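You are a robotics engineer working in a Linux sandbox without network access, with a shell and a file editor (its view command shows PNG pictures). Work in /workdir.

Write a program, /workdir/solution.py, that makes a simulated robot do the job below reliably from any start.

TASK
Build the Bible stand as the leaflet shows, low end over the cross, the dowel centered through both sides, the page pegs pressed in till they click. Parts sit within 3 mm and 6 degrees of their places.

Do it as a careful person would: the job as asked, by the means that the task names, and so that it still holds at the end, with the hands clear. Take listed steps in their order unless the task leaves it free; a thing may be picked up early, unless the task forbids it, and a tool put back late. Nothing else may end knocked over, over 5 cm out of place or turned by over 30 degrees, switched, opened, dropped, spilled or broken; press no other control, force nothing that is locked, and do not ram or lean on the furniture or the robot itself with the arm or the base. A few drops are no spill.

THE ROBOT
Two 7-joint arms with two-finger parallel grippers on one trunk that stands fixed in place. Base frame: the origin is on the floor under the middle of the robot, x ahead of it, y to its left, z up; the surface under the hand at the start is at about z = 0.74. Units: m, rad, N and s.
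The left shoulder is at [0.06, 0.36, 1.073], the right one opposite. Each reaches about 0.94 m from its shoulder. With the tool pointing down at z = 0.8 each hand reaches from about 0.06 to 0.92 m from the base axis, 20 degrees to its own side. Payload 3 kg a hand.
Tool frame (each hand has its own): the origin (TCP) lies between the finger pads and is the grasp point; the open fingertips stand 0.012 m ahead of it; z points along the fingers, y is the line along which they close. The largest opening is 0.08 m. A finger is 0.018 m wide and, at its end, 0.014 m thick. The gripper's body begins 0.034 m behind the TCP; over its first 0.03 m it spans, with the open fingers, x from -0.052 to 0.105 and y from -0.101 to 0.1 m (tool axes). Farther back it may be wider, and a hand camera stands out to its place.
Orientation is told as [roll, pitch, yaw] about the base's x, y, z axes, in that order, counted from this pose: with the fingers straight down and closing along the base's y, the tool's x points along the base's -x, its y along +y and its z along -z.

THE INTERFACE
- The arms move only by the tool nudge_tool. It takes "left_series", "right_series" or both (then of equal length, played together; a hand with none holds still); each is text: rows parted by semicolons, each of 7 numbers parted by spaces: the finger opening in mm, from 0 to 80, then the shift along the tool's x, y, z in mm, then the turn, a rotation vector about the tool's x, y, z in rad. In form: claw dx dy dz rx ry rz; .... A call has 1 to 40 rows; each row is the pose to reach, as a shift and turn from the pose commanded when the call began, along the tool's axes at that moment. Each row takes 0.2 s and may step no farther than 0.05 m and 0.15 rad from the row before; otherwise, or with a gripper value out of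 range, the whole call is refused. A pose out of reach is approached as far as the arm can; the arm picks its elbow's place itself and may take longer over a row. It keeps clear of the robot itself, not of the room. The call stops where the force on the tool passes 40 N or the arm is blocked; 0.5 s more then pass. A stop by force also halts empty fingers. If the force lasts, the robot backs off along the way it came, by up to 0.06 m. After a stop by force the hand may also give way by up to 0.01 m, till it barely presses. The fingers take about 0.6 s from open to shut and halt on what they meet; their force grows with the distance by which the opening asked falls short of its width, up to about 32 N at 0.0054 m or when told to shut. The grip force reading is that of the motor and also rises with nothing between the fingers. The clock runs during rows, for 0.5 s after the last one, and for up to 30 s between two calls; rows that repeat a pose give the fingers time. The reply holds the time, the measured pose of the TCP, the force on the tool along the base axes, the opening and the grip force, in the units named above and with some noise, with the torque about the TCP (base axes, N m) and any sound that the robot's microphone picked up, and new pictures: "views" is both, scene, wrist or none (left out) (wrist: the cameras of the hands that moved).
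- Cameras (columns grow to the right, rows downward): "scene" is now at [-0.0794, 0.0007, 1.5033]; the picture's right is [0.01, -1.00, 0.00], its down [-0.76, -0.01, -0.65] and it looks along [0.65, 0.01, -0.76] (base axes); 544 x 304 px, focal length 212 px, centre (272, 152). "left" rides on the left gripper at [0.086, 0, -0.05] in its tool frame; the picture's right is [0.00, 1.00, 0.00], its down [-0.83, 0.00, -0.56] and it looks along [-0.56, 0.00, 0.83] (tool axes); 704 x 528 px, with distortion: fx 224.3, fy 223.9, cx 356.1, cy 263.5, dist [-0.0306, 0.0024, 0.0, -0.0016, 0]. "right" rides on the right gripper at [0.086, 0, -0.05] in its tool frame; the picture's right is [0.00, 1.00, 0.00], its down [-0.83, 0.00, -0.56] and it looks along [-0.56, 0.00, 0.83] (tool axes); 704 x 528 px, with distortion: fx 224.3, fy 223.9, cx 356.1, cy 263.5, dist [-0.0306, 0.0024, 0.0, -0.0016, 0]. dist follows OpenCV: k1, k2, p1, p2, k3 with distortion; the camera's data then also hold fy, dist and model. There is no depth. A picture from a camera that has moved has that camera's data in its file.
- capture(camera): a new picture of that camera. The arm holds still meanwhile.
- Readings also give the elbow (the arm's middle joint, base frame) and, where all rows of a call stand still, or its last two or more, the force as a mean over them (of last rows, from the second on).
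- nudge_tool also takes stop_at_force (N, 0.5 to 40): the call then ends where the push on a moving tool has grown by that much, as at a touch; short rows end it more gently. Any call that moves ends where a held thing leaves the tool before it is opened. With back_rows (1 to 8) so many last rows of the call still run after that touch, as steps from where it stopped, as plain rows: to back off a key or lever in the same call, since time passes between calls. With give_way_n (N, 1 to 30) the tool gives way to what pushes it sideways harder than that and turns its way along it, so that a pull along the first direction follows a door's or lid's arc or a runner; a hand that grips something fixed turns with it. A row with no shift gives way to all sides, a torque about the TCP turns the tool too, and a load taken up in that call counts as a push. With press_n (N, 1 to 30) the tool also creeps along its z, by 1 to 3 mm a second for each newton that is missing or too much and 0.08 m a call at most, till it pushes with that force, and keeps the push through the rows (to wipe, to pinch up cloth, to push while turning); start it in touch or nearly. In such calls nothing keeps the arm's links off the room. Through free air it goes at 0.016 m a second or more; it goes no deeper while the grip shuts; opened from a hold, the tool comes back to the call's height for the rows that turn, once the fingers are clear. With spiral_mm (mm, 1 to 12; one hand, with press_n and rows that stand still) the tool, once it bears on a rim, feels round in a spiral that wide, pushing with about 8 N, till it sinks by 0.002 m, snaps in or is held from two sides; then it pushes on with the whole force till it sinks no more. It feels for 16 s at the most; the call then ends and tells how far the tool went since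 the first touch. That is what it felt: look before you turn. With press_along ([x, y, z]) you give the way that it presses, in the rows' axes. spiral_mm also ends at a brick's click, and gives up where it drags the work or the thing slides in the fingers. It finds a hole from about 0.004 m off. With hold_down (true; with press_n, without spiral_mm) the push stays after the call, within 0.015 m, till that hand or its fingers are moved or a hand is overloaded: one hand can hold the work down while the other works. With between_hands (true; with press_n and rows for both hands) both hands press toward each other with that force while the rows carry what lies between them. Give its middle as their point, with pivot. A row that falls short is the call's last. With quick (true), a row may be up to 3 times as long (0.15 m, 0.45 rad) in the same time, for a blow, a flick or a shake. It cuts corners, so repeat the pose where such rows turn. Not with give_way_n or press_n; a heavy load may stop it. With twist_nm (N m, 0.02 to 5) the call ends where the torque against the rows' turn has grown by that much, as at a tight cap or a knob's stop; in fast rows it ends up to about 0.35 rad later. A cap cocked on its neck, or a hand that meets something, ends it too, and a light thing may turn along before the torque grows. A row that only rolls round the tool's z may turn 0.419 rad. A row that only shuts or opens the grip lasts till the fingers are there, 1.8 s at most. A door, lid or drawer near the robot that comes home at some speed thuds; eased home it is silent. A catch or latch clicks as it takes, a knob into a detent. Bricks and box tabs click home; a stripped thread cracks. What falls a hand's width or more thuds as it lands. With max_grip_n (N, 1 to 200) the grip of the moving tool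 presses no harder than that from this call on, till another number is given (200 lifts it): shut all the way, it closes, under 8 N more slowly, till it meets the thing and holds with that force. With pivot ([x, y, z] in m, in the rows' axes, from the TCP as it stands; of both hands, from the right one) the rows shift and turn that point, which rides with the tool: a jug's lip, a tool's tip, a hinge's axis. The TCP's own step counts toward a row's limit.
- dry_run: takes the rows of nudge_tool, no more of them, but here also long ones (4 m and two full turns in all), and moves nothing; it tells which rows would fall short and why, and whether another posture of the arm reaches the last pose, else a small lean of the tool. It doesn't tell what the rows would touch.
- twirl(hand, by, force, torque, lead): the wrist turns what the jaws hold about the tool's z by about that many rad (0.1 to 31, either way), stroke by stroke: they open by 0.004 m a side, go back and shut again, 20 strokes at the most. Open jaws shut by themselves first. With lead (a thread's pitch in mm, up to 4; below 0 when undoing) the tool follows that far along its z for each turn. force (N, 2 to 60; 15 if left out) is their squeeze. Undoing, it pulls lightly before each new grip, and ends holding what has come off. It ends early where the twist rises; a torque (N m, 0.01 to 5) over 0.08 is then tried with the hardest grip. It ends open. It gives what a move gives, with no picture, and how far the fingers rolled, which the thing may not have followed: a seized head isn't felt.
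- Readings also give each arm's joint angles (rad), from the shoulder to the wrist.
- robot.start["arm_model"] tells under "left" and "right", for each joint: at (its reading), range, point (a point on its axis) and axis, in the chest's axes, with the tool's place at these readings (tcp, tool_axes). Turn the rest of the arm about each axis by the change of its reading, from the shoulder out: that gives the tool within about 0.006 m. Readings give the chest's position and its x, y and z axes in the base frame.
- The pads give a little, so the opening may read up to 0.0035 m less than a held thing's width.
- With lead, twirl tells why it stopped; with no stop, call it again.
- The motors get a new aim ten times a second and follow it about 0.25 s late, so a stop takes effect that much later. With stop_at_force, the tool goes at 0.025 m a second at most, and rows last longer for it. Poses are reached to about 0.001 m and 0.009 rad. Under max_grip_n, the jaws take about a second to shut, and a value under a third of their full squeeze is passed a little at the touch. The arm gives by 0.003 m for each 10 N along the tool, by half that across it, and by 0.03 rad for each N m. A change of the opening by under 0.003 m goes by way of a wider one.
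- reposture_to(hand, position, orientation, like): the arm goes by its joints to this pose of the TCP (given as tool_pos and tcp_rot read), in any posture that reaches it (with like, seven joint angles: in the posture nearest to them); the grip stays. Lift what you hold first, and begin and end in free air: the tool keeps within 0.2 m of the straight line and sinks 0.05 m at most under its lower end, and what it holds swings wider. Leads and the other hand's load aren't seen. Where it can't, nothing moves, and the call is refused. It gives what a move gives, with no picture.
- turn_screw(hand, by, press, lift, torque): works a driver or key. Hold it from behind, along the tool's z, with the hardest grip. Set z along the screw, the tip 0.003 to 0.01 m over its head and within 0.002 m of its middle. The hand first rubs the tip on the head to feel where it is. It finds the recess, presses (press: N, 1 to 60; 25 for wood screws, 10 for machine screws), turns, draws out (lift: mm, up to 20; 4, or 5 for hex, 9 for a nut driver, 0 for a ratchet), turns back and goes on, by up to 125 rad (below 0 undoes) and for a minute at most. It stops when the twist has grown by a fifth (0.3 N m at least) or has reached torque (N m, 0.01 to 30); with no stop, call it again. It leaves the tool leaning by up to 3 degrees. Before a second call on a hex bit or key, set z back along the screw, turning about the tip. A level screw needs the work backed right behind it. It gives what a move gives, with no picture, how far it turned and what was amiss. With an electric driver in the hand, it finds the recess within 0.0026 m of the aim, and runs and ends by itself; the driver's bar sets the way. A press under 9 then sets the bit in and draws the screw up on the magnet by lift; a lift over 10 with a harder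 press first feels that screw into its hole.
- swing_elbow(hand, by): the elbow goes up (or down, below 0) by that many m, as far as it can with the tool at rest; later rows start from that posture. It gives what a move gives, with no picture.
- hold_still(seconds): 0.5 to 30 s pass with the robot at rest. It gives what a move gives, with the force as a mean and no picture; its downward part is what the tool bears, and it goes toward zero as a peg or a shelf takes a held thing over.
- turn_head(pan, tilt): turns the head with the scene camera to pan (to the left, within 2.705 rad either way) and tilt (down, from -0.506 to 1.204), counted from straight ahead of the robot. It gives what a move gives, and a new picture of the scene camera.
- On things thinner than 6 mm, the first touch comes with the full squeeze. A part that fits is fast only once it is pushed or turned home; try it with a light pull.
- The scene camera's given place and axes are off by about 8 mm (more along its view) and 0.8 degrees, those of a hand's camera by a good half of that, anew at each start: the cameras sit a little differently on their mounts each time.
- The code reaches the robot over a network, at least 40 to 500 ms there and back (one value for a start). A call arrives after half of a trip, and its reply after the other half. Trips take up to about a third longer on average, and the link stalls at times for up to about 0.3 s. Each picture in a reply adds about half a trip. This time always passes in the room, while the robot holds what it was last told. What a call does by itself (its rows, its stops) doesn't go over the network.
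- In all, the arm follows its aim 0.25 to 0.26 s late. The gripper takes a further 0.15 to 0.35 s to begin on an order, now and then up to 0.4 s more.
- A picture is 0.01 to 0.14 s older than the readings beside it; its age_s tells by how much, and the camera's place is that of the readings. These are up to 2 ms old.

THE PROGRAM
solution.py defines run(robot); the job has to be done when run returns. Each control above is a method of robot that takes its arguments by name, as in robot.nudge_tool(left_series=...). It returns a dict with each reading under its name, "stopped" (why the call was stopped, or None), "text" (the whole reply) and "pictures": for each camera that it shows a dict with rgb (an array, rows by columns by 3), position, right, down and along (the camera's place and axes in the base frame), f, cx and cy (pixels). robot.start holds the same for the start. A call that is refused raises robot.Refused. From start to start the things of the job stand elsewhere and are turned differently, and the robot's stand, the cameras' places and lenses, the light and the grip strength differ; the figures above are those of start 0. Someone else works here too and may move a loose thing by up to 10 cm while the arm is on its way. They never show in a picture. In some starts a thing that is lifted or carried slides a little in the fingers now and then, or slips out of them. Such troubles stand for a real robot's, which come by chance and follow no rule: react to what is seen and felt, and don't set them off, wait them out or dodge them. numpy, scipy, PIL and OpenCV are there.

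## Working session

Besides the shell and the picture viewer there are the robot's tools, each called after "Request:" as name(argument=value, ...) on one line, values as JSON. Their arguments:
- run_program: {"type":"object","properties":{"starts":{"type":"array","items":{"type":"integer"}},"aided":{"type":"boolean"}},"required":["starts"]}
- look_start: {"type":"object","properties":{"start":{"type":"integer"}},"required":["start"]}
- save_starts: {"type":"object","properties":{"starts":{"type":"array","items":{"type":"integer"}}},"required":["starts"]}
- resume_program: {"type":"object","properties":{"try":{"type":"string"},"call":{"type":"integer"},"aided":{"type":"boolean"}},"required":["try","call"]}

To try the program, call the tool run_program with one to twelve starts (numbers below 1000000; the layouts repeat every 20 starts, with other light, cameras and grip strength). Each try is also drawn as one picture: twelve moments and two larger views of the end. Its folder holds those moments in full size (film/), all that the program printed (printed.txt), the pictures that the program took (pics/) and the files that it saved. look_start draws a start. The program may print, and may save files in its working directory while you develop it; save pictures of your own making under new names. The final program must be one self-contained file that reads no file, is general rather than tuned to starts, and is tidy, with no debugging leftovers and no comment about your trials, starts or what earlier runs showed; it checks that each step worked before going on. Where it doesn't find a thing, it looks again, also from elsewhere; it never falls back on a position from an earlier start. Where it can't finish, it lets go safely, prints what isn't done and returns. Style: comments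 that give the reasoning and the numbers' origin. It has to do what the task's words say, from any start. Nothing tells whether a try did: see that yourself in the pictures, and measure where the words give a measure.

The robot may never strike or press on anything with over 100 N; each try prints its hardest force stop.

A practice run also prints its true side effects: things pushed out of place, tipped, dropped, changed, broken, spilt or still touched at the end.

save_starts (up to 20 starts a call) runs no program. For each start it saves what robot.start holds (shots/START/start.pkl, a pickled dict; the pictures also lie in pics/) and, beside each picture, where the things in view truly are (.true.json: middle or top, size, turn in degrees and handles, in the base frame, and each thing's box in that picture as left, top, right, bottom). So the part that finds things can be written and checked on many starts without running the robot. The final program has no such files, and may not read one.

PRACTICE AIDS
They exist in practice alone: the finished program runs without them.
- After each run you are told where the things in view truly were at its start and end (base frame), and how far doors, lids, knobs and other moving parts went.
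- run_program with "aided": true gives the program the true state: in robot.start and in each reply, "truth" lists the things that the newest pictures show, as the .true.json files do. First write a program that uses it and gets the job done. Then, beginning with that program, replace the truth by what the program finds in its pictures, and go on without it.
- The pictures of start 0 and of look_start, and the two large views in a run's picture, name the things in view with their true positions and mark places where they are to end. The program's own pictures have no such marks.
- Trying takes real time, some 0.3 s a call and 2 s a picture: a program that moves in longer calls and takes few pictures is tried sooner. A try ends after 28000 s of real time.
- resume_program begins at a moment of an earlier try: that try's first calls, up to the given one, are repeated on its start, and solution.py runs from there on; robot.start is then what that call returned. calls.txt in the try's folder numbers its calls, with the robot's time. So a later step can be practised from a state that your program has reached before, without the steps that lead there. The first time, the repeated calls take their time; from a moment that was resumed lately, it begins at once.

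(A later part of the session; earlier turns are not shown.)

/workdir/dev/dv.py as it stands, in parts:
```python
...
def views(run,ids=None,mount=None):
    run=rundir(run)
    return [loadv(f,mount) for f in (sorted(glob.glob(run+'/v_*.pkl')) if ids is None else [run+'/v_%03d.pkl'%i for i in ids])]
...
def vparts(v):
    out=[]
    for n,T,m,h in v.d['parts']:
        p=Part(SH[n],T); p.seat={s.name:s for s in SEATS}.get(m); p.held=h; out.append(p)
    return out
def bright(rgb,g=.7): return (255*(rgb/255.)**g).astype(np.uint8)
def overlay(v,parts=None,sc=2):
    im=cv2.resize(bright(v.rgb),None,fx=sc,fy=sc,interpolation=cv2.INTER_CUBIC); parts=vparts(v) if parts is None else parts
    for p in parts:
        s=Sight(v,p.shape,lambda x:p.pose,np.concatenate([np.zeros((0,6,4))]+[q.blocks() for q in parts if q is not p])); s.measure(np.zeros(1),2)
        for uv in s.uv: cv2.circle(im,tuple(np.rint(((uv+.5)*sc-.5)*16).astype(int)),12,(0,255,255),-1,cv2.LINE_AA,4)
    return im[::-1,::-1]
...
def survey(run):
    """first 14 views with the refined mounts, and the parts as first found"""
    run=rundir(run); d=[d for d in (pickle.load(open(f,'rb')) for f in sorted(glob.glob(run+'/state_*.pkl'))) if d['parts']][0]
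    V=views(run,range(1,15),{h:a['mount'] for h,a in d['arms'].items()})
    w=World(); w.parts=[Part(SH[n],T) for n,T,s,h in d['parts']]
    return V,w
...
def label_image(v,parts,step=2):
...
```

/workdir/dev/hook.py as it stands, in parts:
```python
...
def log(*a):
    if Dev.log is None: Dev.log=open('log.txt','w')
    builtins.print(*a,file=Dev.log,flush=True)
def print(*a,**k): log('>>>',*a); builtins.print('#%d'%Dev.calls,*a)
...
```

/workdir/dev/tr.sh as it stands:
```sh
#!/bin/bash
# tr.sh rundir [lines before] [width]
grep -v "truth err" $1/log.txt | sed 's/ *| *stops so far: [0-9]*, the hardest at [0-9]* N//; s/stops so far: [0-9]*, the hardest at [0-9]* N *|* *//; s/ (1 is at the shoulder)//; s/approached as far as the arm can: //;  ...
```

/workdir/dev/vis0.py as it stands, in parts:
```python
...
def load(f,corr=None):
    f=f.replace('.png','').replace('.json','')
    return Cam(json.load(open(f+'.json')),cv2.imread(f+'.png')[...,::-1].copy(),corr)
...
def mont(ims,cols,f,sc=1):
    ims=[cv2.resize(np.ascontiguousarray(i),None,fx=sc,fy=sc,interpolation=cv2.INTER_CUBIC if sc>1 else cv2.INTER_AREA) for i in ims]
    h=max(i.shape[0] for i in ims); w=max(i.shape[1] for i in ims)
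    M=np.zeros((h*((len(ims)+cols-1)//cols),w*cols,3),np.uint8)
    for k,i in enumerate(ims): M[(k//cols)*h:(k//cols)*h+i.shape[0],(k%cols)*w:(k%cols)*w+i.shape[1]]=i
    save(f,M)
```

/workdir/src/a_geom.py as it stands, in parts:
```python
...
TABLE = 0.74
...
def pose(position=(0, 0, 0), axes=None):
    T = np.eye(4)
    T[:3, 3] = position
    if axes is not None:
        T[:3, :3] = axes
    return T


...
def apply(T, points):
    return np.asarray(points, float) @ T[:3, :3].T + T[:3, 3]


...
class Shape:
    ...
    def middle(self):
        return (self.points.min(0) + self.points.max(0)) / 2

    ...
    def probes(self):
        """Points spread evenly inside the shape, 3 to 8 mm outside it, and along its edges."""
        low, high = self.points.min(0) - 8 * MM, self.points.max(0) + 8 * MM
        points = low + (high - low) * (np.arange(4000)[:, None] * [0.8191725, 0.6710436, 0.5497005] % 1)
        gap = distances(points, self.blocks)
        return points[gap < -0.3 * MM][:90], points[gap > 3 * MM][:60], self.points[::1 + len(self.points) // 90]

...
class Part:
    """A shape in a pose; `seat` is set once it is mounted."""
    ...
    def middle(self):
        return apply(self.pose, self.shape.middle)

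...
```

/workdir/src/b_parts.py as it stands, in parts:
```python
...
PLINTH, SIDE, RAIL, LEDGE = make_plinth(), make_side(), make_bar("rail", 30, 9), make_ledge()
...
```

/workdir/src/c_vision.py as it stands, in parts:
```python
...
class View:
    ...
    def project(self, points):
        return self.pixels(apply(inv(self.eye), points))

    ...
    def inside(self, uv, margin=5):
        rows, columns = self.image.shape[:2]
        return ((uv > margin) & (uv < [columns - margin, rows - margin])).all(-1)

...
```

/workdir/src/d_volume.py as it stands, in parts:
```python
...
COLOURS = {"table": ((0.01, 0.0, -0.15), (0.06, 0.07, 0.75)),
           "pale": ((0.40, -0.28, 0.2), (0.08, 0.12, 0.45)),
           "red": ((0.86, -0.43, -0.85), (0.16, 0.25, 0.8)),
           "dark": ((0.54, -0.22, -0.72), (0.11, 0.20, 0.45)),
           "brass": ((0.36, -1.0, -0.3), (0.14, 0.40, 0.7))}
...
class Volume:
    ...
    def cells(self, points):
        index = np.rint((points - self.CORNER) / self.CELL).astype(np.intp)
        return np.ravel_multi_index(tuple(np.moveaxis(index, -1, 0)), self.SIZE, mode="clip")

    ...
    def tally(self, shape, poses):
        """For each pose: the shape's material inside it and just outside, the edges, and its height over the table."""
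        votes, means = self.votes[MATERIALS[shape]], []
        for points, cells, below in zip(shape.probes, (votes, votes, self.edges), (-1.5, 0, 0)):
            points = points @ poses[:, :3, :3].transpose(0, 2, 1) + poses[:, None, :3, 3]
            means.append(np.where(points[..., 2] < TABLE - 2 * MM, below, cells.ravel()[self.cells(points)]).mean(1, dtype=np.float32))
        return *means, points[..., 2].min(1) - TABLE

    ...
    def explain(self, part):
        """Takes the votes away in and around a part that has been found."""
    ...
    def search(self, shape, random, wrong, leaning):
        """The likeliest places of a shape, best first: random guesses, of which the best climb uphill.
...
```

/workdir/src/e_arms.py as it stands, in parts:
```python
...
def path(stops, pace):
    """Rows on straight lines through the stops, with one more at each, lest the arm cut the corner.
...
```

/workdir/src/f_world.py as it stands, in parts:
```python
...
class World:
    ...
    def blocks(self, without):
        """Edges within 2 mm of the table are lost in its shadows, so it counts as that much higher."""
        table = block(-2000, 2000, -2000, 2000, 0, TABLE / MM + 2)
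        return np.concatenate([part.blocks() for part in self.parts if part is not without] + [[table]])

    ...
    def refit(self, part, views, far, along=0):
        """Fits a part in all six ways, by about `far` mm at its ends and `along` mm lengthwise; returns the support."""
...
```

```bash
cd /workdir; dev/tr.sh runs/021_start22 7 220 | head -60; grep -A3 "find_all" runs/021_start22/log.txt | head -30; grep "side sup" runs/021_start22/log.txt;  echo; dev/tr.sh runs/021_start26 7 220 | head -30; grep "side sup" runs/021_start26/log.txt
```

```text
  locate #69 side+0 v[23, 24] sup 0.71/0.71 x [ 0.09  0.07 -0.12] [ 0.01 -0.05  0.04] seat [  26.06 -295.95   -3.33] [  0.    -0.11 -27.67]
    settle #70 calls=1 miss [ 0.08  0.23 -0.37] [-3.89 -3.    0.03]
    slide #71 right asked [ 13.75  -7.22 -25.32] went [ 14.2  -7.  -25.2] stop False F [ 0.27  0.24 -0.22] w 18.7
    settle #71 calls=0 miss [0.45 0.22 0.12] [-3.89 -3.    0.03]
    fingers #72 right 0 w 8.6 F [ 0.02 -0.13  0.05]
    slide #73 right asked [ 0.  0. 30.] went [-0.1 -0.3 30. ] stop False F [ 0.13 -0.13 -0.87] w 8.6
      #75 t=152.2 nud stopped in row 6 (right hand): the held thing left the tool
>>> At the left side: the side slipped out of the fingers.
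--
    slide #111 right asked [ -0.04  -0.71 -60.05] went [ -0.4  -0.2 -60.1] stop False F [ 0.13  0.18 -0.2 ] w 59.3
  locate #112 side+0 v[39, 40] sup 0.74/0.74 x [0.13 0.17 0.16] [0.03 0.08 0.01] seat [   7.18 -272.03   -0.18] [-90.25  -0.07 -26.42]
    settle #113 calls=1 miss [-0.65  0.18 -0.3 ] [-4.71 -1.47 -1.52]
    slide #114 right asked [ -3.18   9.8  -27.73] went [ -2.5   9.2 -27.8] stop False F [-0.14  0.29 -0.37] w 59.3
    settle #120 calls=6 miss [-0.42 -0.5   0.03] [-4.71 -1.47 -1.52]
    fingers #121 right 0 w 28.1 F [-0.22 -0.02  0.43]
    fingers #122 right 59 w 59.2 F [-0.03  0.11  0.25]
>>> At the left side: the fingers missed the side.
--
    slide #158 right asked [  0.05   0.14 -60.66] went [  0.7   0.5 -60.8] stop False F [ 0.14  0.08 -0.03] w 58.8
  locate #159 side+0 v[55, 56] sup 0.72/0.72 x [0.06 0.02 0.14] [0.02 0.02 0.06] seat [   0.99 -264.64   -0.04] [-90.2   -0.12 -37.84]
    settle #161 calls=2 miss [0.37 0.01 0.1 ] [ 0.23 -3.62 -0.23]
    slide #162 right asked [ -8.38  14.25 -25.25] went [ -8.5  14.2 -25.1] stop False F [-0.03 -0.05 -0.09] w 58.8
    settle #162 calls=0 miss [-0.12 -0.05  0.15] [ 0.23 -3.62 -0.23]
    fingers #163 right 0 w 28.1 F [ 0.04  0.03 -0.12]
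    fingers #164 right 59 w 59.1 F [ 0.12 -0.1  -0.18]
>>> At the left side: the fingers missed the side.
== survey  (call 166, t=360) wall 642 cpu 106
      #182 t=384.8 rep left | l[-0.16 -0.67 -0.01  2.62 -0.01  1.19 -0.17] | r[ 0.1  -0.69 -0.24  2.61 -0.16  1.21 -0.03]
      #198 t=409.8 rep right | l[-0.16 -0.67 -0.01  2.62 -0.01  1.19 -0.17] | r[-0.15 -0.67 -0.02  2.62 -0.02  1.19 -0.16]
  review [('plinth', '0.86', True), ('side', '0.72', True)]
  find_all v57-70 20s missing {}
== left side  (call 198, t=410) wall 760 cpu 135
>>> At the left side: there is no room to take a side.
== survey  (call 198, t=410) wall 761 cpu 135
  review [('plinth', '0.87', True), ('side', '0.72', True)]
  find_all v71-84 21s missing {}
== left side  (call 228, t=485) wall 865 cpu 165
>>> At the left side: there is no room to take a side.
  find_all v1-14 25s missing {}
    plinth sup 0.89 [504.53 -33.4  762.  ] [0.   0.   0.94] truth err 0.6 tilt 0
    side sup 0.69 [ 550.63 -230.03  758.78] [  0.09   0.01 -26.78] truth err 0.4 tilt 0
    side sup 0.70 [ 533.5  -264.    759.02] [ -0.05  -0.05 -26.91] truth err 0.5 tilt 0
--
  find_all v25-38 21s missing {}
    plinth sup 0.87 [504.5  -33.22 762.  ] [-0.   -0.    1.08] truth err 0.6 tilt 0
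    side sup 0.72 [506.14 -98.14 762.32] [ 0.11 -0.05  0.85] truth err 0.5 tilt 0 right side [0.41 0.05 0.32] [ 0.11 -0.05 -0.23]
    side sup 0.74 [ 515.94 -239.71  761.5 ] [-90.25  -0.16 -25.21] truth err 0.3 tilt 90
--
  find_all v41-54 20s missing {}
    plinth sup 0.87 [504.41 -33.21 762.  ] [-0.  -0.   1.1] truth err 0.6 tilt 0
    side sup 0.72 [506.03 -98.12 762.34] [ 0.06 -0.05  0.89] truth err 0.4 tilt 0 right side [0.38 0.07 0.34] [ 0.06 -0.05 -0.21]
    side sup 0.73 [ 509.11 -232.61  761.63] [-90.21  -0.11 -36.81] truth err 0.6 tilt 90
--
  find_all v57-70 20s missing {}
    plinth sup 0.86 [504.38 -33.23 762.  ] [-0.    0.    1.07] truth err 0.7 tilt 0
    side sup 0.72 [505.96 -98.09 762.37] [ 0.09 -0.    0.88] truth err 0.5 tilt 0 right side [0.37 0.12 0.37] [ 0.09 -0.   -0.19]
    side sup 0.72 [ 511.96 -226.01  768.22] [-102.23   -2.05  -36.56] truth err 0.4 tilt 102
--
  find_all v71-84 21s missing {}
    plinth sup 0.87 [504.64 -33.25 762.  ] [-0.   -0.    1.06] truth err 0.5 tilt 0
    side sup 0.73 [506.09 -98.02 762.44] [0.14 0.04 0.91] truth err 0.5 tilt 0 right side [0.25 0.22 0.44] [ 0.14  0.04 -0.16]
    side sup 0.72 [ 512.08 -226.01  768.33] [-102.18   -2.07  -36.58] truth err 0.6 tilt 102
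    side sup 0.69 [ 550.63 -230.03  758.78] [  0.09   0.01 -26.78] truth err 0.4 tilt 0
    side sup 0.70 [ 533.5  -264.    759.02] [ -0.05  -0.05 -26.91] truth err 0.5 tilt 0
    side sup 0.72 [506.14 -98.14 762.32] [ 0.11 -0.05  0.85] truth err 0.5 tilt 0 right side [0.41 0.05 0.32] [ 0.11 -0.05 -0.23]
    side sup 0.74 [ 515.94 -239.71  761.5 ] [-90.25  -0.16 -25.21] truth err 0.3 tilt 90
    side sup 0.72 [506.03 -98.12 762.34] [ 0.06 -0.05  0.89] truth err 0.4 tilt 0 right side [0.38 0.07 0.34] [ 0.06 -0.05 -0.21]
    side sup 0.73 [ 509.11 -232.61  761.63] [-90.21  -0.11 -36.81] truth err 0.6 tilt 90
    side sup 0.72 [505.96 -98.09 762.37] [ 0.09 -0.    0.88] truth err 0.5 tilt 0 right side [0.37 0.12 0.37] [ 0.09 -0.   -0.19]
    side sup 0.72 [ 511.96 -226.01  768.22] [-102.23   -2.05  -36.56] truth err 0.4 tilt 102
    side sup 0.73 [506.09 -98.02 762.44] [0.14 0.04 0.91] truth err 0.5 tilt 0 right side [0.25 0.22 0.44] [ 0.14  0.04 -0.16]
    side sup 0.72 [ 512.08 -226.01  768.33] [-102.18   -2.07  -36.58] truth err 0.6 tilt 102

  locate #37 side+0 v[15, 16] sup 0.69/0.68 x [ 0.81 -0.13 -0.18] [-0.03 -0.08  0.04] seat [  19.28 -142.93   -3.71] [-0.21 -0.18 -2.73]
    settle #38 calls=1 miss [0.21 0.13 0.12] [-3.77 -2.86 -2.45]
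    slide #39 right asked [ 15.3    0.81 -25.78] went [ 15.6   0.5 -25.5] stop False F [ 0.3   0.   -0.08] w 18.3
    settle #39 calls=0 miss [ 0.3  -0.31  0.28] [-1.77 -2.86 -2.45]
    fingers #40 right 0 w 8.9 F [ 0.02  0.25 -0.18]
    slide #41 right asked [ 0.  0. 30.] went [-0.3  1.1 29.3] stop False F [ 0.15  0.02 -0.55] w 8.9
      #43 t=115.0 nud stopped in row 7 (right hand): the held thing left the tool
>>> At the right side: the side slipped out of the fingers.
== survey  (call 45, t=121) wall 288 cpu 39
      #61 t=150.3 rep left | l[-0.17 -0.67 -0.01  2.62 -0.01  1.19 -0.17] | r[-0.07 -0.68 -0.1   2.63 -0.06  1.19 -0.12]
  review [('plinth', '0.86', True)]
  find_all v17-30 43s missing {}
== right side  (call 76, t=178) wall 466 cpu 91
>>> At the right side: there is no room to take a side.
== survey  (call 76, t=178) wall 469 cpu 92
      #107 t=265.5 rep right | l[-0.06 -0.67 -0.1   2.62 -0.07  1.2  -0.11] | r[-0.17 -0.67 -0.01  2.62 -0.01  1.19 -0.17]
  review [('plinth', '0.87', True)]
  find_all v31-44 38s missing {}
== right side  (call 107, t=266) wall 598 cpu 137
>>> At the right side: there is no room to take a side.
== survey  (call 107, t=266) wall 599 cpu 138
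  review [('plinth', '0.88', True)]
  find_all v45-58 42s missing {}
== right side  (call 137, t=351) wall 769 cpu 188
>>> At the right side: there is no room to take a side.
== survey  (call 137, t=351) wall 770 cpu 188
      #153 t=410.6 rep left | l[-0.17 -0.67 -0.01  2.62 -0.01  1.19 -0.17] | r[-0.06 -0.66 -0.1   2.62 -0.07  1.18 -0.12]
  review [('plinth', '0.86', True)]
  find_all v59-72 40s missing {}
== right side  (call 168, t=438) wall 919 cpu 236
    side sup 0.67 [ 570.34 -266.74  758.45] [-0.16 -0.08  3.85] truth err 0.7 tilt 0
    side sup 0.69 [ 572.86 -304.46  758.53] [-0.11 -0.05  3.78] truth err 1.1 tilt 0
    side sup 0.70 [ 551.95 -270.9   767.78] [26.17 -1.4   6.68] truth err 0.7 tilt 26
    side sup 0.72 [ 572.71 -305.44  759.32] [10.08  0.06  3.85] truth err 1.0 tilt 10
    side sup 0.70 [ 551.94 -271.13  767.76] [26.14 -1.44  6.71] truth err 0.6 tilt 26
    side sup 0.73 [ 572.66 -305.62  759.46] [10.09  0.08  3.89] truth err 1.0 tilt 10
    side sup 0.69 [ 551.88 -271.16  767.92] [26.24 -1.4   6.7 ] truth err 0.6 tilt 26
    side sup 0.73 [ 572.71 -305.84  759.43] [10.06  0.05  3.87] truth err 0.8 tilt 10
    side sup 0.69 [ 551.82 -271.19  767.64] [26.25 -1.37  6.72] truth err 0.5 tilt 26
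    side sup 0.72 [ 572.53 -305.69  759.36] [10.13  0.03  3.92] truth err 0.8 tilt 10
```

```bash
cd /workdir/dev; python3 - <<'EOF'
from dv import *
V=views('/workdir/runs/021_start22',[33,34,40])+views('/workdir/runs/021_start26',[24,25,27])
mont([bright(v.rgb)[::-1,::-1] for v in V],3,'/workdir/dev/a.png',0.9)
EOF
```

```text
(no output)
```

View /workdir/dev/a.png

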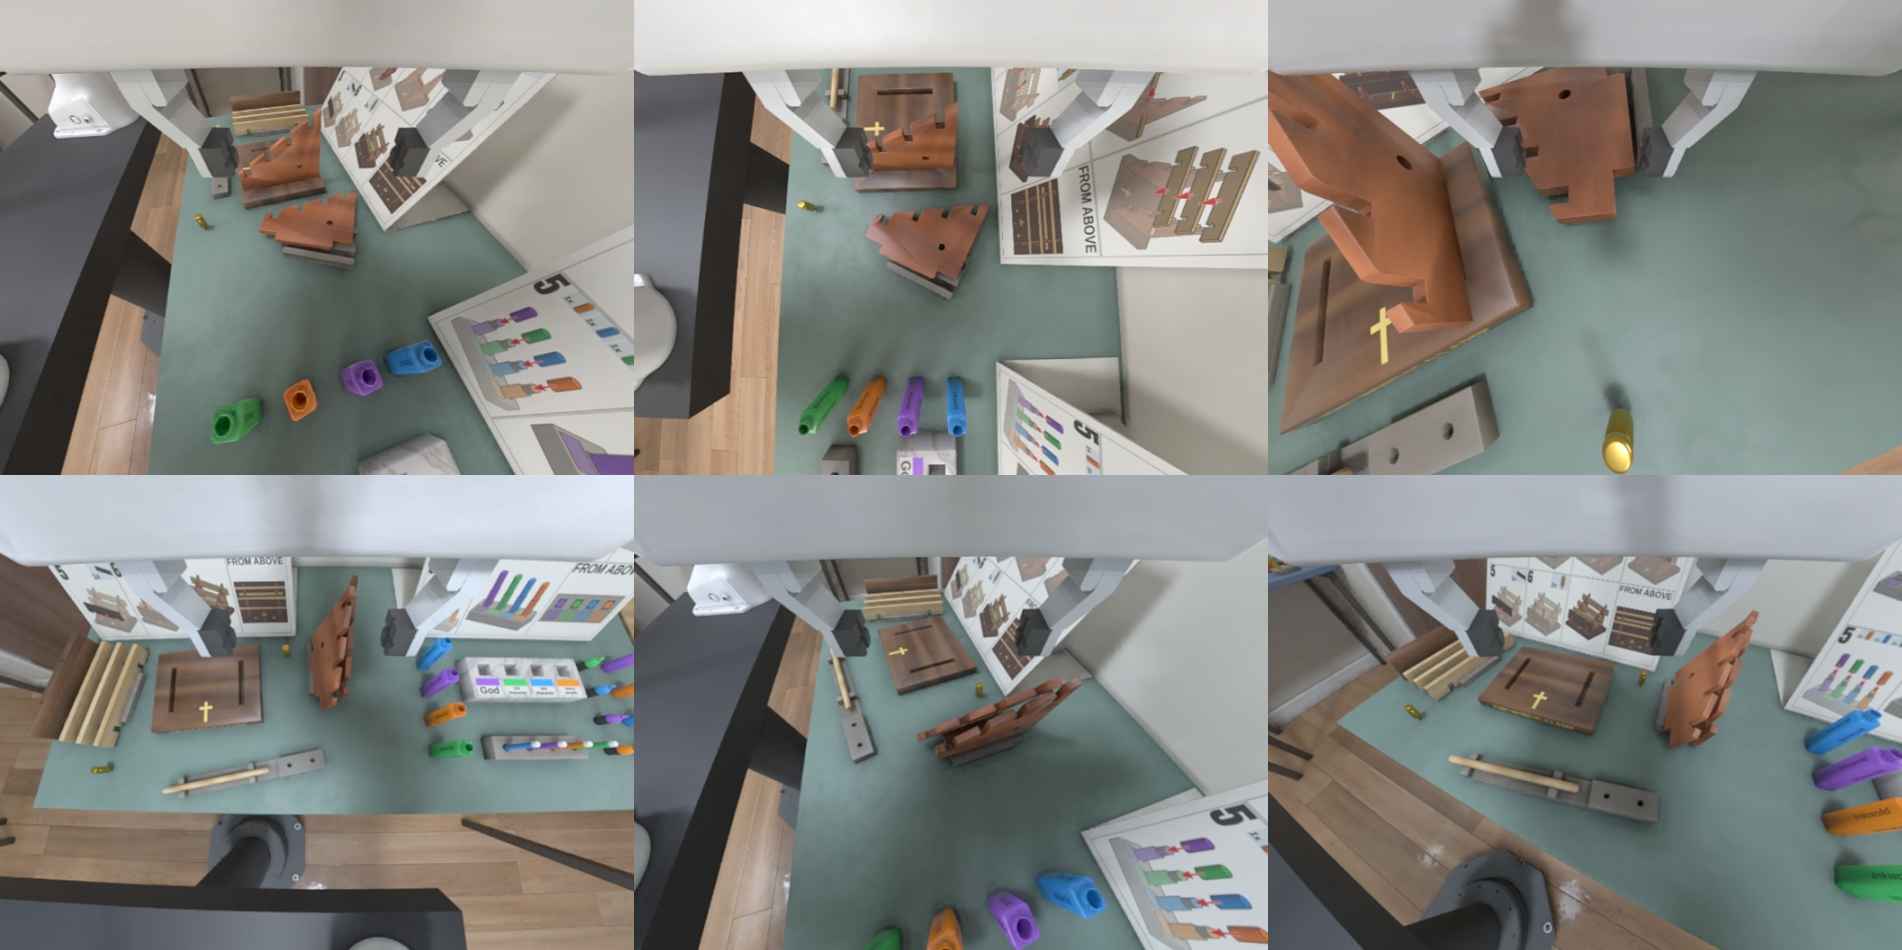

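```bash
cd /workdir; dev/tr.sh runs/021_start21 8 220 | head -30; echo ====27; dev/tr.sh runs/021_start27 7 220 | head -40; grep "find_all\|ledge sup" runs/021_start27/log.txt; echo ====30;  dev/tr.sh runs/021_start30 9 220 | head -34; grep "dowel sup\|review" runs/021_start30/log.txt | cut -c1-250 | head -12; grep "dowel+0" runs/021_start30/log.txt | cut -c1-200
```

```text
  locate #124 plinth+2 v[39, 40, 41] sup 0.65/0.65 x [-0.46  0.12 -0.  ] [-0.   -0.   -0.05] at [580.68  -0.27 762.  ] [-0.   -0.    0.93]
  locate #124 dowel+0 v[39, 40, 41] sup 0.67/0.67/0.60/0.55/0.44/0.39 x [0.14 0.04 0.6 ] [-0.01 -0.87 -0.02] seat [  0.07  -0.19 -91.8 ] [-0.14 -0.67 -0.14]
    slide #125 right asked [-0.57 45.79  0.  ] went [-0.8 45.2  0.4] stop False F [ 0.19 -0.11 -0.1 ] w 8.7
  locate #130 plinth+2 v[42, 43, 44] sup 0.66/0.66 x [ 0.4   0.16 -0.  ] [-0.   -0.    0.06] at [581.08  -0.11 762.  ] [-0.   -0.    0.99]
  locate #130 dowel+0 v[42, 43, 44] sup 0.74/0.72/0.57/0.36/0.45/0.74 x [-0.5  -0.04  0.67] [ 0.01 -0.12  0.02] seat [ -0.29   0.2  -45.38] [-0.11 -0.78 -0.15]
    fingers #131 right 19 w 18.8 F [ 0.04 -0.16  0.04]
  locate #137 plinth+2 v[45, 46, 47] sup 0.66/0.66 x [-0.19 -0.06 -0.  ] [-0.   -0.   -0.05] at [580.89  -0.18 762.  ] [-0.   -0.    0.93]
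  locate #137 dowel+0 v[45, 46, 47] FAILED ['0.31', '0.44']
>>> At the dowel: the dowel is not where it was.
====27
      #161 t=343.0 nud right hand out of reach, row 1 (row 1: joint 6 at its end; short by 0.004 m and 0.017 rad) | l[-0.03 -0.67 -0.12  2.61 -0.08  1.2  -0.1 ] | r[ 0.06  0.29  0.1   2.92  0.01 -0.57 -0.06]
      #162 t=343.9 nud right hand out of reach, row 1 (row 1: joint 6 at its end; short by 0.004 m and 0.017 rad) | l[-0.03 -0.67 -0.12  2.61 -0.08  1.2  -0.1 ] | r[ 0.06  0.29  0.1   2.92  0.01 -0.57 -0.06]
      #163 t=344.7 nud right hand out of reach, row 1 (row 1: joint 6 at its end; short by 0.004 m and 0.017 rad) | l[-0.03 -0.67 -0.12  2.61 -0.08  1.2  -0.1 ] | r[ 0.06  0.29  0.1   2.92  0.01 -0.57 -0.06]
      #164 t=345.7 nud right hand out of reach, row 1 (row 1: joint 6 at its end; short by 0.004 m and 0.017 rad) | l[-0.03 -0.67 -0.12  2.62 -0.08  1.2  -0.1 ] | r[ 0.06  0.29  0.1   2.91  0.01 -0.58 -0.06]
      #165 t=346.5 nud right hand out of reach, row 1 (row 1: joint 6 at its end; short by 0.004 m and 0.017 rad) | l[-0.03 -0.67 -0.12  2.61 -0.08  1.2  -0.1 ] | r[ 0.06  0.29  0.1   2.91  0.   -0.58 -0.06]
      #166 t=347.4 nud right hand out of reach, row 1 (row 1: joint 6 at its end; short by 0.003 m and 0.017 rad) | l[-0.03 -0.67 -0.12  2.61 -0.08  1.2  -0.1 ] | r[ 0.06  0.29  0.1   2.91  0.   -0.58 -0.06]
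    settle #166 calls=14 miss [ 1.55 -0.29  2.52] [ 0.44 24.02 -2.59]
>>> At the left side: the fingers do not get to the side.
--
    slide #492 right asked [ -0.   -0.  -27.6] went [  0.2   0.  -23. ] stop True F [-0.2 -0.9  0.2] w 8.6
  locate #494 plinth+5 v[165, 166] sup 0.69/0.69 x [0.45 0.04 0.  ] [-0.    0.   -0.02] at [564.42 -91.44 762.  ] [-0.    0.   -2.11]
  locate #494 rail+0 v[165, 166] sup 0.85/0.86/0.86/0.86/0.86/0.50 x [-0.15 -0.12  0.33] [0.15 0.18 0.02] seat [-0.06 -0.01  0.22] [0.15 0.08 0.18]
    fingers #495 right 19 w 18.4 F [-0.18  0.03  0.2 ]
  locate #498 plinth+5 v[167, 168] sup 0.69/0.69 x [ 0.28 -0.03 -0.  ] [-0.    0.    0.07] at [564.7  -91.48 762.  ] [-0.    0.   -2.04]
  locate #498 rail+0 v[167, 168] sup 0.81 x [-0.38 -0.07 -0.17] [0.02 0.04 0.21] seat [-0.38 -0.07 -0.17] [0.02 0.04 0.21]
== ledge  (call 498, t=1028) wall 1820 cpu 504
>>> At the ledge: no ledge is to be seen.
  find_all v1-14 54s missing {'ledge': 1}
  find_all v1-28 59s missing {'ledge': 1}
  find_all v1-42 77s missing {'ledge': 1}
  find_all v55-68 52s missing {'ledge': 1}
  find_all v55-82 59s missing {'ledge': 1}
  find_all v55-96 83s missing {'ledge': 1}
  find_all v169-182 13s missing {}
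    ledge sup 0.62 [525.6  203.1  798.57] [ 0.04  0.17 -6.48] truth err 1.1 tilt 0
  find_all v209-222 9s missing {}
    ledge sup 0.62 [506.14 -89.98 829.88] [  0.14   0.04 -92.41] truth err 0.2 tilt 0 ledge [ 0.46 -0.28 -0.3 ] [0.14 0.04 0.08]
====30
  locate #333 ledge+0 v[102, 103] sup 0.66/0.66/0.66/0.66/0.38/0.37 x [-0.2   0.03  0.16] [ 0.13  0.09 -0.  ] seat [0.33 0.28 0.11] [ 0.05  0.11 -0.07]
    fingers #334 left 22 w 21.6 F [ 0.1   0.05 -0.18]
  locate #337 plinth+6 v[104, 105] sup 0.59/0.59 x [0.19 0.02 0.  ] [ 0.    0.   -0.05] at [633.81  -4.64 762.  ] [-0.    0.    3.52]
  locate #337 ledge+0 v[104, 105] sup 0.67 x [ 0.27 -0.04  0.07] [ 0.07  0.09 -0.13] seat [ 0.27 -0.04  0.07] [ 0.07  0.09 -0.13]
== right peg  (call 337, t=688) wall 1134 cpu 125
  pick 3.2s right peg tcp [ 665.49 -136.19  768.5 ] ypr [ 77.4  -29.92  -2.68] held at [-2.    0.   19.46] cost 7.5 open 28 crowd 0.7
  locate #342 peg+0 v[106] sup 0.57/0.58 x [0.41 1.1  0.03] [ 0.  0. -0.] seat [ 83.73 -90.69 -80.72] [-2.32  0.05 72.6 ]
    slide #343 right asked [ -3.63   3.33 -58.8 ] went [ -5.1   3.9 -59. ] stop False F [ 0.03 -0.26 -0.09] w 27.1
  locate #344 peg+0 v[106, 107] FAILED ['0.44', '0.43']
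>>> At the right peg: the peg is not where it was.
--
      #452 t=947.4 swi right | right hand out of reach, row 1 | l[-0.17 -0.67  0.    2.62  0.    1.19 -0.17] | r[ 2.55  0.71 -2.78  2.61  0.25  1.22 -0.41]
      #453 t=954.3 rep right | l[-0.17 -0.67  0.    2.62  0.    1.19 -0.17] | r[-0.16 -0.66 -0.01  2.61 -0.01  1.19 -0.17]
== survey  (call 453, t=954) wall 1455 cpu 169
  review [('plinth', '0.73', True), ('side', '0.73', True), ('side', '0.70', True), ('rail', '0.83', True), ('rail', '0.73', True), ('rail', '0.77', True), ('dowel', '0.57', True), ('ledge', '0.61', True), ('peg', '0.57'
  find_all v140-153 9s missing {}
== dowel  (call 483, t=1008) wall 1527 cpu 189
  locate #488 plinth+8 v[154, 155, 156] sup 0.76/0.76 x [-0.15 -0.21  0.  ] [-0.    0.    0.02] at [633.16  -4.32 762.  ] [-0.   -0.    3.87]
  locate #488 dowel+0 v[154, 155, 156] sup 0.64/0.67 x [ 0.09 -0.49  0.48] [ 0.23 -0.04 -0.  ] seat [0.25 0.09 2.89] [ 0.56  0.16 -0.07]
      #491 t=1044.1 nud stopped in row 3 (right hand): touch
>>> At the dowel: the right hand met something while lining up.
== survey  (call 494, t=1055) wall 1562 cpu 190
  review [('plinth', '0.70', True), ('side', '0.71', True), ('side', '0.68', True), ('rail', '0.82', True), ('rail', '0.73', True), ('rail', '0.76', True), ('ledge', '0.60', True), ('peg', '0.58', True), ('peg', '0.56', 
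  find_all v157-170 48s missing {'dowel': 1}
      #555 t=1192.1 rep right | l[ 0.04 -0.67 -0.2   2.61 -0.13  1.2  -0.07] | r[-0.17 -0.67 -0.01  2.62 -0.01  1.19 -0.17]
  find_all v157-184 89s missing {'dowel': 1}
      #571 t=1250.7 rep left | l[-0.17 -0.67 -0.01  2.62 -0.    1.19 -0.17] | r[-0.16 -0.67 -0.01  2.62 -0.01  1.19 -0.17]
  find_all v157-198 110s missing {'dowel': 1}
== dowel  (call 586, t=1278) wall 2020 cpu 463
>>> At the dowel: no dowel is to be seen.
== survey  (call 586, t=1278) wall 2020 cpu 463
  review [('plinth', '0.74', True), ('side', '0.71', True), ('side', '0.70', True), ('rail', '0.82', True), ('rail', '0.73', True), ('rail', '0.76', True), ('ledge', '0.61', True), ('peg', '0.58', True), ('peg', '0.57', 
  find_all v199-212 46s missing {'dowel': 1}
      #647 t=1445.5 rep right | l[ 0.03 -0.67 -0.17  2.62 -0.12  1.19 -0.06] | r[-0.16 -0.67 -0.01  2.61 -0.01  1.19 -0.17]
  review []
    dowel sup 0.63 [483.2  -36.17 755.92] [-90.52  -0.07  -3.84] truth err 1.4 tilt 0
  review [('plinth', '0.71', True), ('side', '0.71', True), ('side', '0.71', True), ('rail', '0.81', True), ('rail', '0.71', True), ('rail', '0.75', True), ('dowel', '0.56', True), ('ledge', '0.60', True)]
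    dowel sup 0.56 [668.48  -0.18 795.26] [-91.8   77.87   1.34] truth err 1.3 tilt 26 dowel [0.12 0.7  1.89] [0.29 0.45 0.  ]
  review [('plinth', '0.73', True), ('side', '0.73', True), ('side', '0.70', True), ('rail', '0.83', True), ('rail', '0.73', True), ('rail', '0.77', True), ('dowel', '0.57', True), ('ledge', '0.61', True), ('peg', '0.57', True), ('peg', '0.57', True)
    dowel sup 0.56 [668.4    0.07 795.25] [-90.59  77.93   2.67] truth err 0.7 tilt 26
  review [('plinth', '0.70', True), ('side', '0.71', True), ('side', '0.68', True), ('rail', '0.82', True), ('rail', '0.73', True), ('rail', '0.76', True), ('ledge', '0.60', True), ('peg', '0.58', True), ('peg', '0.56', True)]
  review [('plinth', '0.74', True), ('side', '0.71', True), ('side', '0.70', True), ('rail', '0.82', True), ('rail', '0.73', True), ('rail', '0.76', True), ('ledge', '0.61', True), ('peg', '0.58', True), ('peg', '0.57', True)]
  review [('plinth', '0.70', True), ('side', '0.70', True), ('side', '0.70', True), ('rail', '0.83', True), ('rail', '0.74', True), ('rail', '0.76', True), ('ledge', '0.61', True), ('peg', '0.55', True), ('peg', '0.58', True)]
  review [('plinth', '0.69', True), ('side', '0.70', True), ('side', '0.68', True), ('rail', '0.83', True), ('rail', '0.73', True), ('rail', '0.76', True), ('ledge', '0.61', True), ('peg', '0.58', True), ('peg', '0.60', True)]
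  locate #100 dowel+0 v[33] sup 0.69/0.69 x [-0.07 -0.18 -0.  ] [ 0.04 -0.    0.24] seat [ -0.2  191.34 -22.41] [ 6.44 -0.3  18.87]
  locate #102 dowel+0 v[33, 34] sup 0.62/0.62 x [-0.05  0.18  0.08] [ 0.03 -0.   -0.03] seat [ -0.29 191.36 -22.23] [ 6.47 -0.34 18.86]
  locate #115 dowel+0 v[35, 36, 37] sup 0.73/0.74/0.73/0.41/0.56/0.64 x [-0.34  0.25 -0.09] [-0.02 -0.79  0.05] seat [  -2.11    0.79 -171.55] [ 0.03 -0.88  0.17]
  locate #123 dowel+0 v[38, 39, 40] sup 0.70/0.71/0.68/0.44/0.69/0.71 x [0.25 0.05 0.05] [-0.02 -0.34 -0.02] seat [  -0.18    0.2  -151.28] [-0.16 -0.44  0.15]
  locate #129 dowel+0 v[41, 42, 43] sup 0.65/0.66/0.50/0.48/0.45/0.61 x [ 0.46  0.18 -0.34] [0.17 0.44 0.44] seat [  0.34  -0.68 -92.38] [0.38 0.01 0.18]
  locate #135 dowel+0 v[44, 45, 46] sup 0.75/0.75/0.45/0.38/0.63/0.64 x [-0.87 -0.07  0.6 ] [ 0.02 -0.24  0.01] seat [  0.4   -0.98 -45.07] [ 0.39 -0.23  0.17]
  locate #142 dowel+0 v[47, 48, 49] sup 0.32/0.69 x [-0.27  0.24 -0.2 ] [-1.3   8.15  0.  ] seat [  2.93  -0.24 -45.57] [-0.9   7.92  0.08]
  locate #152 dowel+0 v[50, 51, 52] sup 0.78/0.67/0.77/0.66/0.63/0.79 x [-0.    0.49 -1.27] [-0.03 -0.27  0.06] seat [  1.83   0.09 -45.95] [-0.37  7.6  -0.  ]
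  locate #160 dowel+0 v[53, 54, 55] sup 0.92/0.92/0.90/0.54/0.72/0.89 x [-0.    0.12  0.1 ] [-0.01  0.34 -0.03] seat [ -0.17   0.31 -24.21] [0.16 0.38 0.07]
  locate #165 dowel+0 v[56, 57, 58] sup 0.81/0.65/0.81/0.28/0.39/0.94 x [-2.05 -0.22  0.06] [ 0.01  0.15 -0.13] seat [ -0.05  -0.01 -18.91] [0.53 0.76 0.12]
  locate #171 dowel+0 v[59, 60, 61] sup 0.73/0.72 x [ 0.07  0.05 -0.05] [-0.1  -0.19 -0.  ] seat [ -0.13   0.14 -18.49] [0.18 0.51 0.12]
  locate #182 dowel+0 v[62, 63, 64] sup 0.66/0.66/0.64/0.29/0.75/0.65 x [ 4.56  0.1  -0.2 ] [-0.01 -0.31 -0.03] seat [ -0.42   0.13 -22.7 ] [ 0.02 -0.01  0.03]
  locate #187 dowel+0 v[65, 66, 67] sup 0.58/0.58/0.54/0.45/0.49/0.51 x [1.27 0.14 0.08] [-0.01 -0.18 -0.17] seat [-0.14  0.22 -2.05] [-0.17 -0.19 -0.02]
  locate #192 dowel+0 v[68, 69, 70] sup 0.55/0.57/0.57/0.50/0.46/0.48 x [-0.17 -0.03  0.09] [ 0.   -0.16  0.14] seat [-0.04  0.14  0.63] [-0.01 -0.35  0.04]
  locate #198 dowel+0 v[71, 72, 73] sup 0.63 x [-0.07  0.21  1.84] [ 0.07 -0.38  0.  ] seat [-0.07  0.21  1.84] [ 0.07 -0.38  0.  ]
  locate #488 dowel+0 v[154, 155, 156] sup 0.64/0.67 x [ 0.09 -0.49  0.48] [ 0.23 -0.04 -0.  ] seat [0.25 0.09 2.89] [ 0.56  0.16 -0.07]
```

```bash
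cd /workdir/dev; cat > t29.py <<'EOF'
from dv import *
import time
run='/workdir/runs/021_start27'
V,w=survey(run); 
L=[p for p in vparts(views(run,[183])[0]) if p.shape is LEDGE][0]
vol=Volume(V,w.blocks(None)[:-1])
for p in w.parts: vol.explain(p)
print('true',np.array(vol.tally(LEDGE,L.pose[None])).ravel(),w.refit(L,V,1),L.middle()*1e3)
rnd=np.random.default_rng(0)
for lean in (False,):
  for g in vol.search(LEDGE,rnd,[],lean)[:5]:
    p=Part(LEDGE,g); print(lean,p.middle()*1e3,np.degrees(Rotation.from_matrix(g[:3,:3]).as_euler('xyz')),np.array(vol.tally(LEDGE,g[None])).ravel(),'sup',w.refit(p,V,2.5),p.middle()*1e3,np.array(vol.tally(LEDGE,p.pose[None])).ravel())
mont([overlay(v,[L]+w.parts,sc=1) for v in V[:6]],3,'/workdir/dev/a.png')
EOF
python3 t29.py
```

```text
true [0.31 0.07 0.5  0.  ] 0.6093932423126884 [525.34 203.03 771.55]
False [557.15 -89.79 773.  ] [ 90.     0.   -55.26] [0.64 0.18 0.24 0.03] sup 0.14547150617180601 [558.2  -86.61 771.13] [0.55 0.16 0.23 0.02]
False [541.07 -94.87 773.31] [ 90.     0.   -69.84] [0.6  0.17 0.27 0.03] sup 0.15155097927914668 [541.3  -94.48 771.56] [0.51 0.17 0.29 0.02]
False [524.04 -93.53 773.  ] [90.    0.   65.09] [0.56 0.12 0.25 0.03] sup 0.1716923040012969 [527.49 -92.78 769.58] [0.42 0.1  0.25 0.02]
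False [508.98 -89.1  772.6 ] [ 90.    -0.   -92.67] [0.49 0.05 0.29 0.03] sup 0.23689570702281018 [512.18 -90.81 763.29] [0.15 0.12 0.26 0.01]
False [ 574.22 -116.65  772.75] [ 90.  -0. 136.] [0.56 0.16 0.27 0.03] sup 0.1487544839264041 [ 575.76 -119.46  771.27] [0.43 0.16 0.26 0.02]
```

View /workdir/dev/a.png

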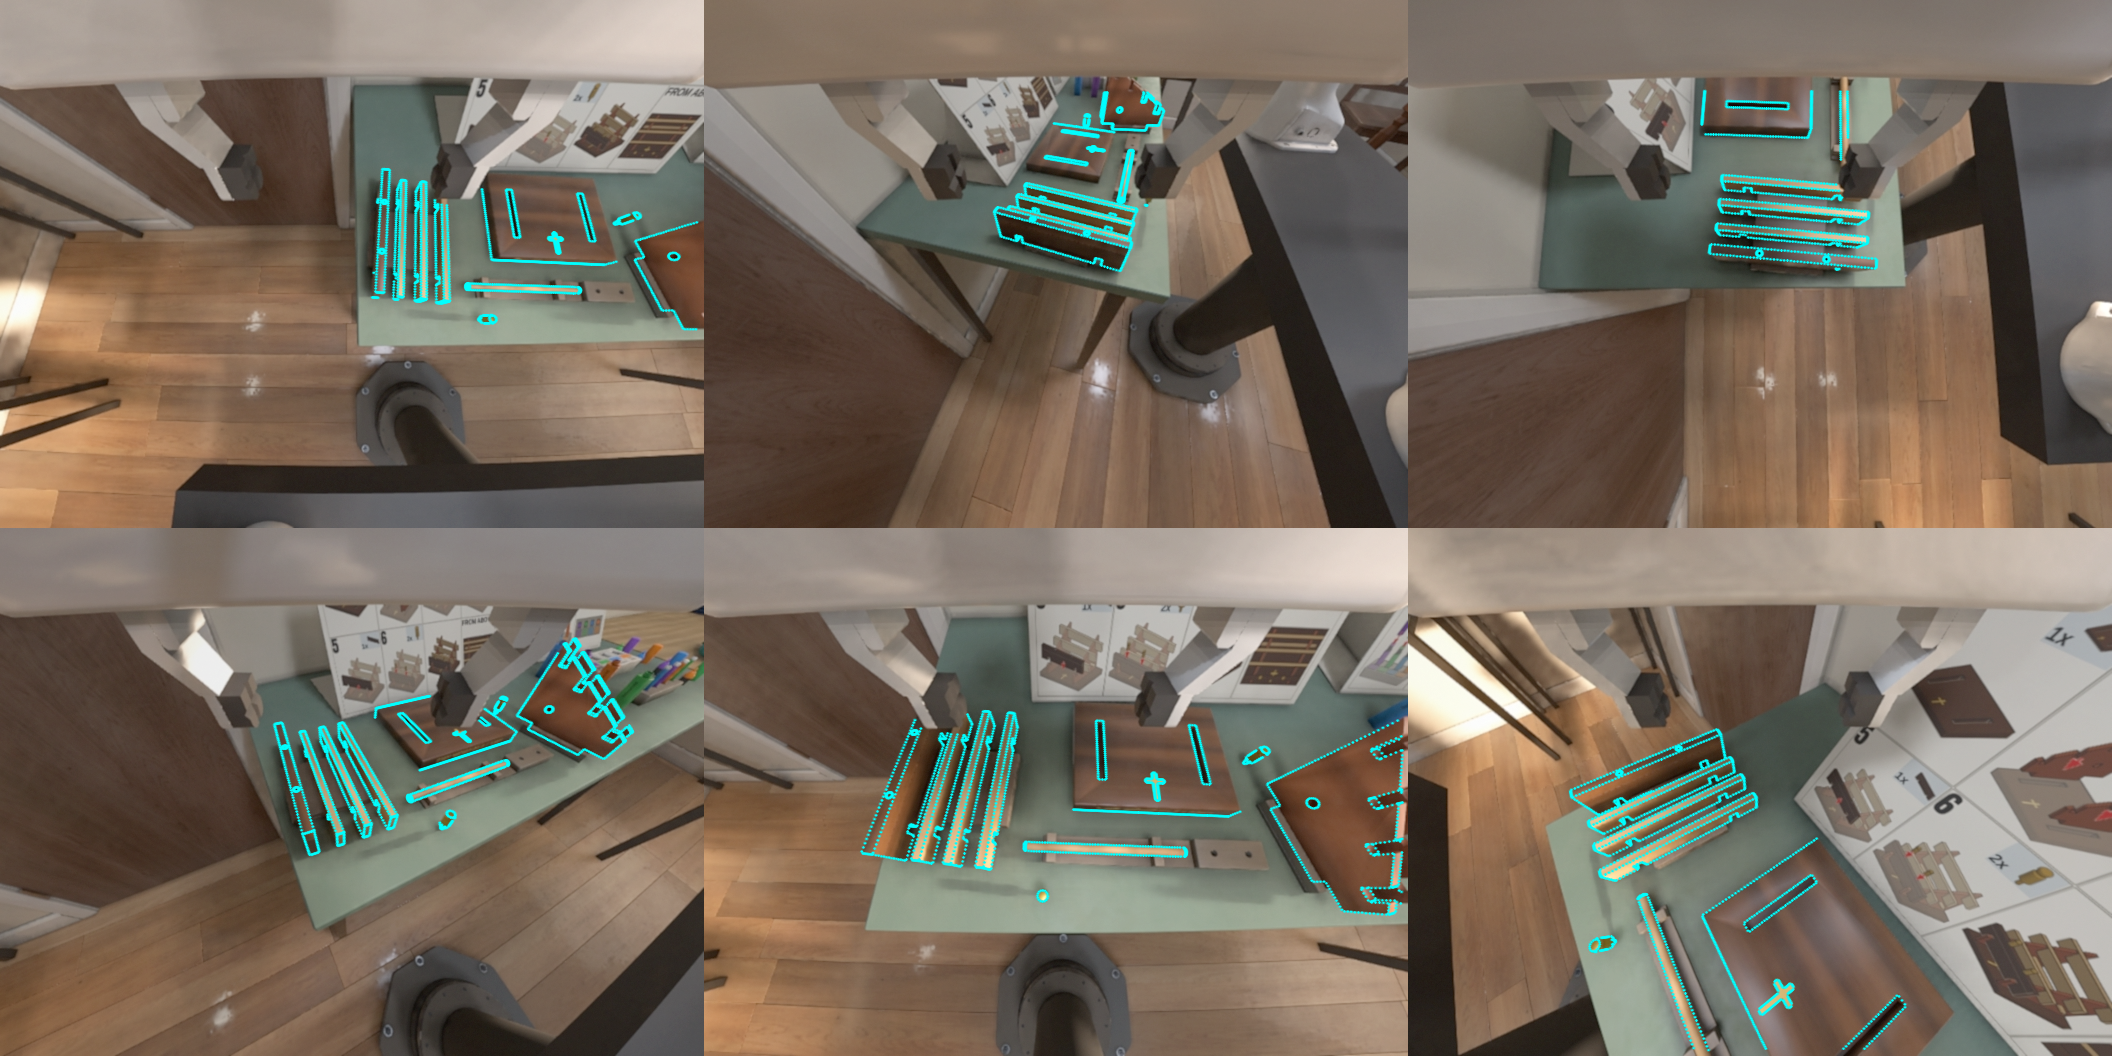

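```bash
cd /workdir/dev; cat > t30.py <<'EOF'
from dv import *
run='/workdir/runs/021_start27'
V,w=survey(run); 
L=[p for p in vparts(views(run,[183])[0]) if p.shape is LEDGE][0]; w.parts.append(L)
vol=Volume(V,np.zeros((0,6,4)))
for name in vol.votes: print(name,vol.votes[name].ravel()[vol.cells(apply(L.pose,LEDGE.probes[0]))].astype(float).mean())
for v in V:
    lab,z=label_image(v,w.parts); log=np.log(v.image[::2,::2]+1); col=np.dstack([log[...,0]-log[...,1],log[...,2]-log[...,1],log[...,1]])
    free=v.free()[::2,::2]
    uv=v.project(vol.ground[::2,::2].reshape(-1,3)); c,r=(uv[v.inside(uv)]/2).astype(int).T; g=col[r,c][free[r,c]]; g=g[np.abs(g[:,0]+g[:,1]+.29)<.12]; ref=np.median(g,0)
    m=cv2.erode(np.uint8(lab==len(w.parts)-1),np.ones((3,3)))>0; m&=free
    if m.sum()>20: print(v.n,m.sum(),ref,np.percentile(col[m]-ref,[15,50,85],0).T.ravel())
EOF
python3 t30.py
```

```text
pale 0.05051608615451389
red 0.28401268853081596
dark 0.29690416124131946
brass 0.014791191948784723
1 154 [-0.11 -0.15  4.39] [ 0.43  0.48  0.52 -0.15 -0.1  -0.06 -0.7  -0.56 -0.24]
2 691 [-0.1  -0.14  4.31] [ 0.48  0.64  0.73 -0.55 -0.44 -0.15 -1.85 -1.49 -0.97]
3 314 [-0.11 -0.14  4.13] [ 0.36  0.4   0.44 -0.11 -0.04  0.06 -0.78 -0.36  0.16]
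4 104 [-0.1  -0.17  4.29] [ 0.45  0.55  0.59 -0.26 -0.2  -0.14 -0.76 -0.57 -0.48]
5 984 [-0.11 -0.15  4.36] [ 0.63  0.71  0.75 -0.61 -0.55 -0.35 -1.28 -0.61 -0.12]
6 858 [-0.11 -0.15  4.18] [ 0.61  0.69  0.72 -0.58 -0.51 -0.29 -1.2  -0.7   0.04]
7 497 [-0.1  -0.17  4.14] [ 0.5   0.64  0.71 -0.57 -0.41 -0.23 -1.04 -0.69 -0.3 ]
8 873 [-0.1  -0.18  4.35] [ 0.65  0.69  0.72 -0.56 -0.49 -0.39 -1.11 -0.71 -0.12]
9 234 [-0.11 -0.17  4.28] [ 0.62  0.67  0.7  -0.5  -0.41 -0.31 -0.85 -0.58  0.03]
11 345 [-0.11 -0.19  4.38] [ 0.67  0.71  0.73 -0.53 -0.49 -0.41 -0.92 -0.46 -0.05]
12 1413 [-0.1  -0.17  4.38] [ 0.63  0.7   0.73 -0.58 -0.52 -0.35 -1.29 -0.75 -0.17]
13 613 [-0.11 -0.13  4.31] [ 0.55  0.64  0.68 -0.56 -0.51 -0.21 -1.19 -0.92 -0.7 ]
14 1833 [-0.1  -0.18  4.34] [ 0.64  0.7   0.73 -0.57 -0.51 -0.33 -1.15 -0.75 -0.17]
```

```bash
cd /workdir/dev; cat > t31.py <<'EOF'
from dv import *
import os
if not os.path.exists('/tmp/cols.pkl'):
    data={}
    ground=Volume.CORNER+Volume.CELL*np.stack(np.meshgrid(range(200),range(360),0,indexing='ij'),-1)[:,:,0]
    for run in sorted(glob.glob('/workdir/runs/019_*')+glob.glob('/workdir/runs/021_*')):
        V,w=survey(run)
        for v in V[::2]:
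            lab,z=label_image(v,w.parts,3); log=np.log(v.image[::3,::3]+1); col=np.dstack([log[...,0]-log[...,1],log[...,2]-log[...,1],log[...,1]])
            free=v.free()[::3,::3]
            uv=v.project(ground[::2,::2].reshape(-1,3)); c,r=(uv[v.inside(uv)]/3).astype(int).T; g=col[r,c][free[r,c]]; g=g[np.abs(g[:,0]+g[:,1]+.29)<.12]; ref=np.median(g,0)
            for i,p in enumerate(w.parts):
                m=(cv2.erode(np.uint8(lab==i),np.ones((3,3) if not p.shape.turned else (2,2)))>0)&free&(z>TABLE+.018)
                data.setdefault(p.shape.name,[]).append((col[m]-ref)[::max(1,m.sum()//100)])
            data.setdefault('rest',[]).append((col[r,c][free[r,c]&(lab[r,c]<0)]-ref)[::40])
    pickle.dump({k:np.concatenate(v) for k,v in data.items()},open('/tmp/cols.pkl','wb'))
data=pickle.load(open('/tmp/cols.pkl','rb')); ims=[]
for k,c in data.items():
    H,_,_=np.histogram2d(c[:,1],c[:,0],bins=(90,70),range=((-1.5,.3),(-.2,1.2))); im=np.uint8(255*(H/H.max())**.4)[::-1]
    im=cv2.resize(np.dstack([im]*3),None,fx=5,fy=5,interpolation=0)
    for n,(m,d) in COLOURS.items(): cv2.ellipse(im,(int((m[0]+.2)*250),int((.3-m[1])*250)),(int(d[0]*250*1.4),int(d[1]*250*1.4)),0,0,360,(255,255,0),1)
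    cv2.putText(im,k,(5,20),0,.7,(255,0,0),2); ims.append(im); print(k,len(c),np.median(c,0),c.std(0),np.polyfit(c[:,0],c[:,1],1))
mont(ims,4,'/workdir/dev/a.png')
EOF
python3 t31.py
```

```text
plinth 17886 [ 0.49 -0.14 -0.49] [0.09 0.11 0.42] [-0.86  0.27]
side 30361 [ 0.84 -0.41 -0.94] [0.14 0.14 0.48] [-0.83  0.29]
rail 21600 [ 0.42 -0.32  0.04] [0.05 0.08 0.39] [-1.55  0.33]
dowel 7623 [ 0.38 -0.24  0.38] [0.03 0.04 0.2 ] [-1.35  0.27]
ledge 14527 [ 0.55 -0.28 -0.72] [0.09 0.13 0.36] [-1.15  0.36]
peg 1768 [ 0.4  -1.01 -0.36] [0.08 0.36 0.4 ] [-2.74  0.07]
rest 39885 [ 0.21 -0.01 -0.02] [0.23 0.17 0.49] [-0.31  0.01]
```

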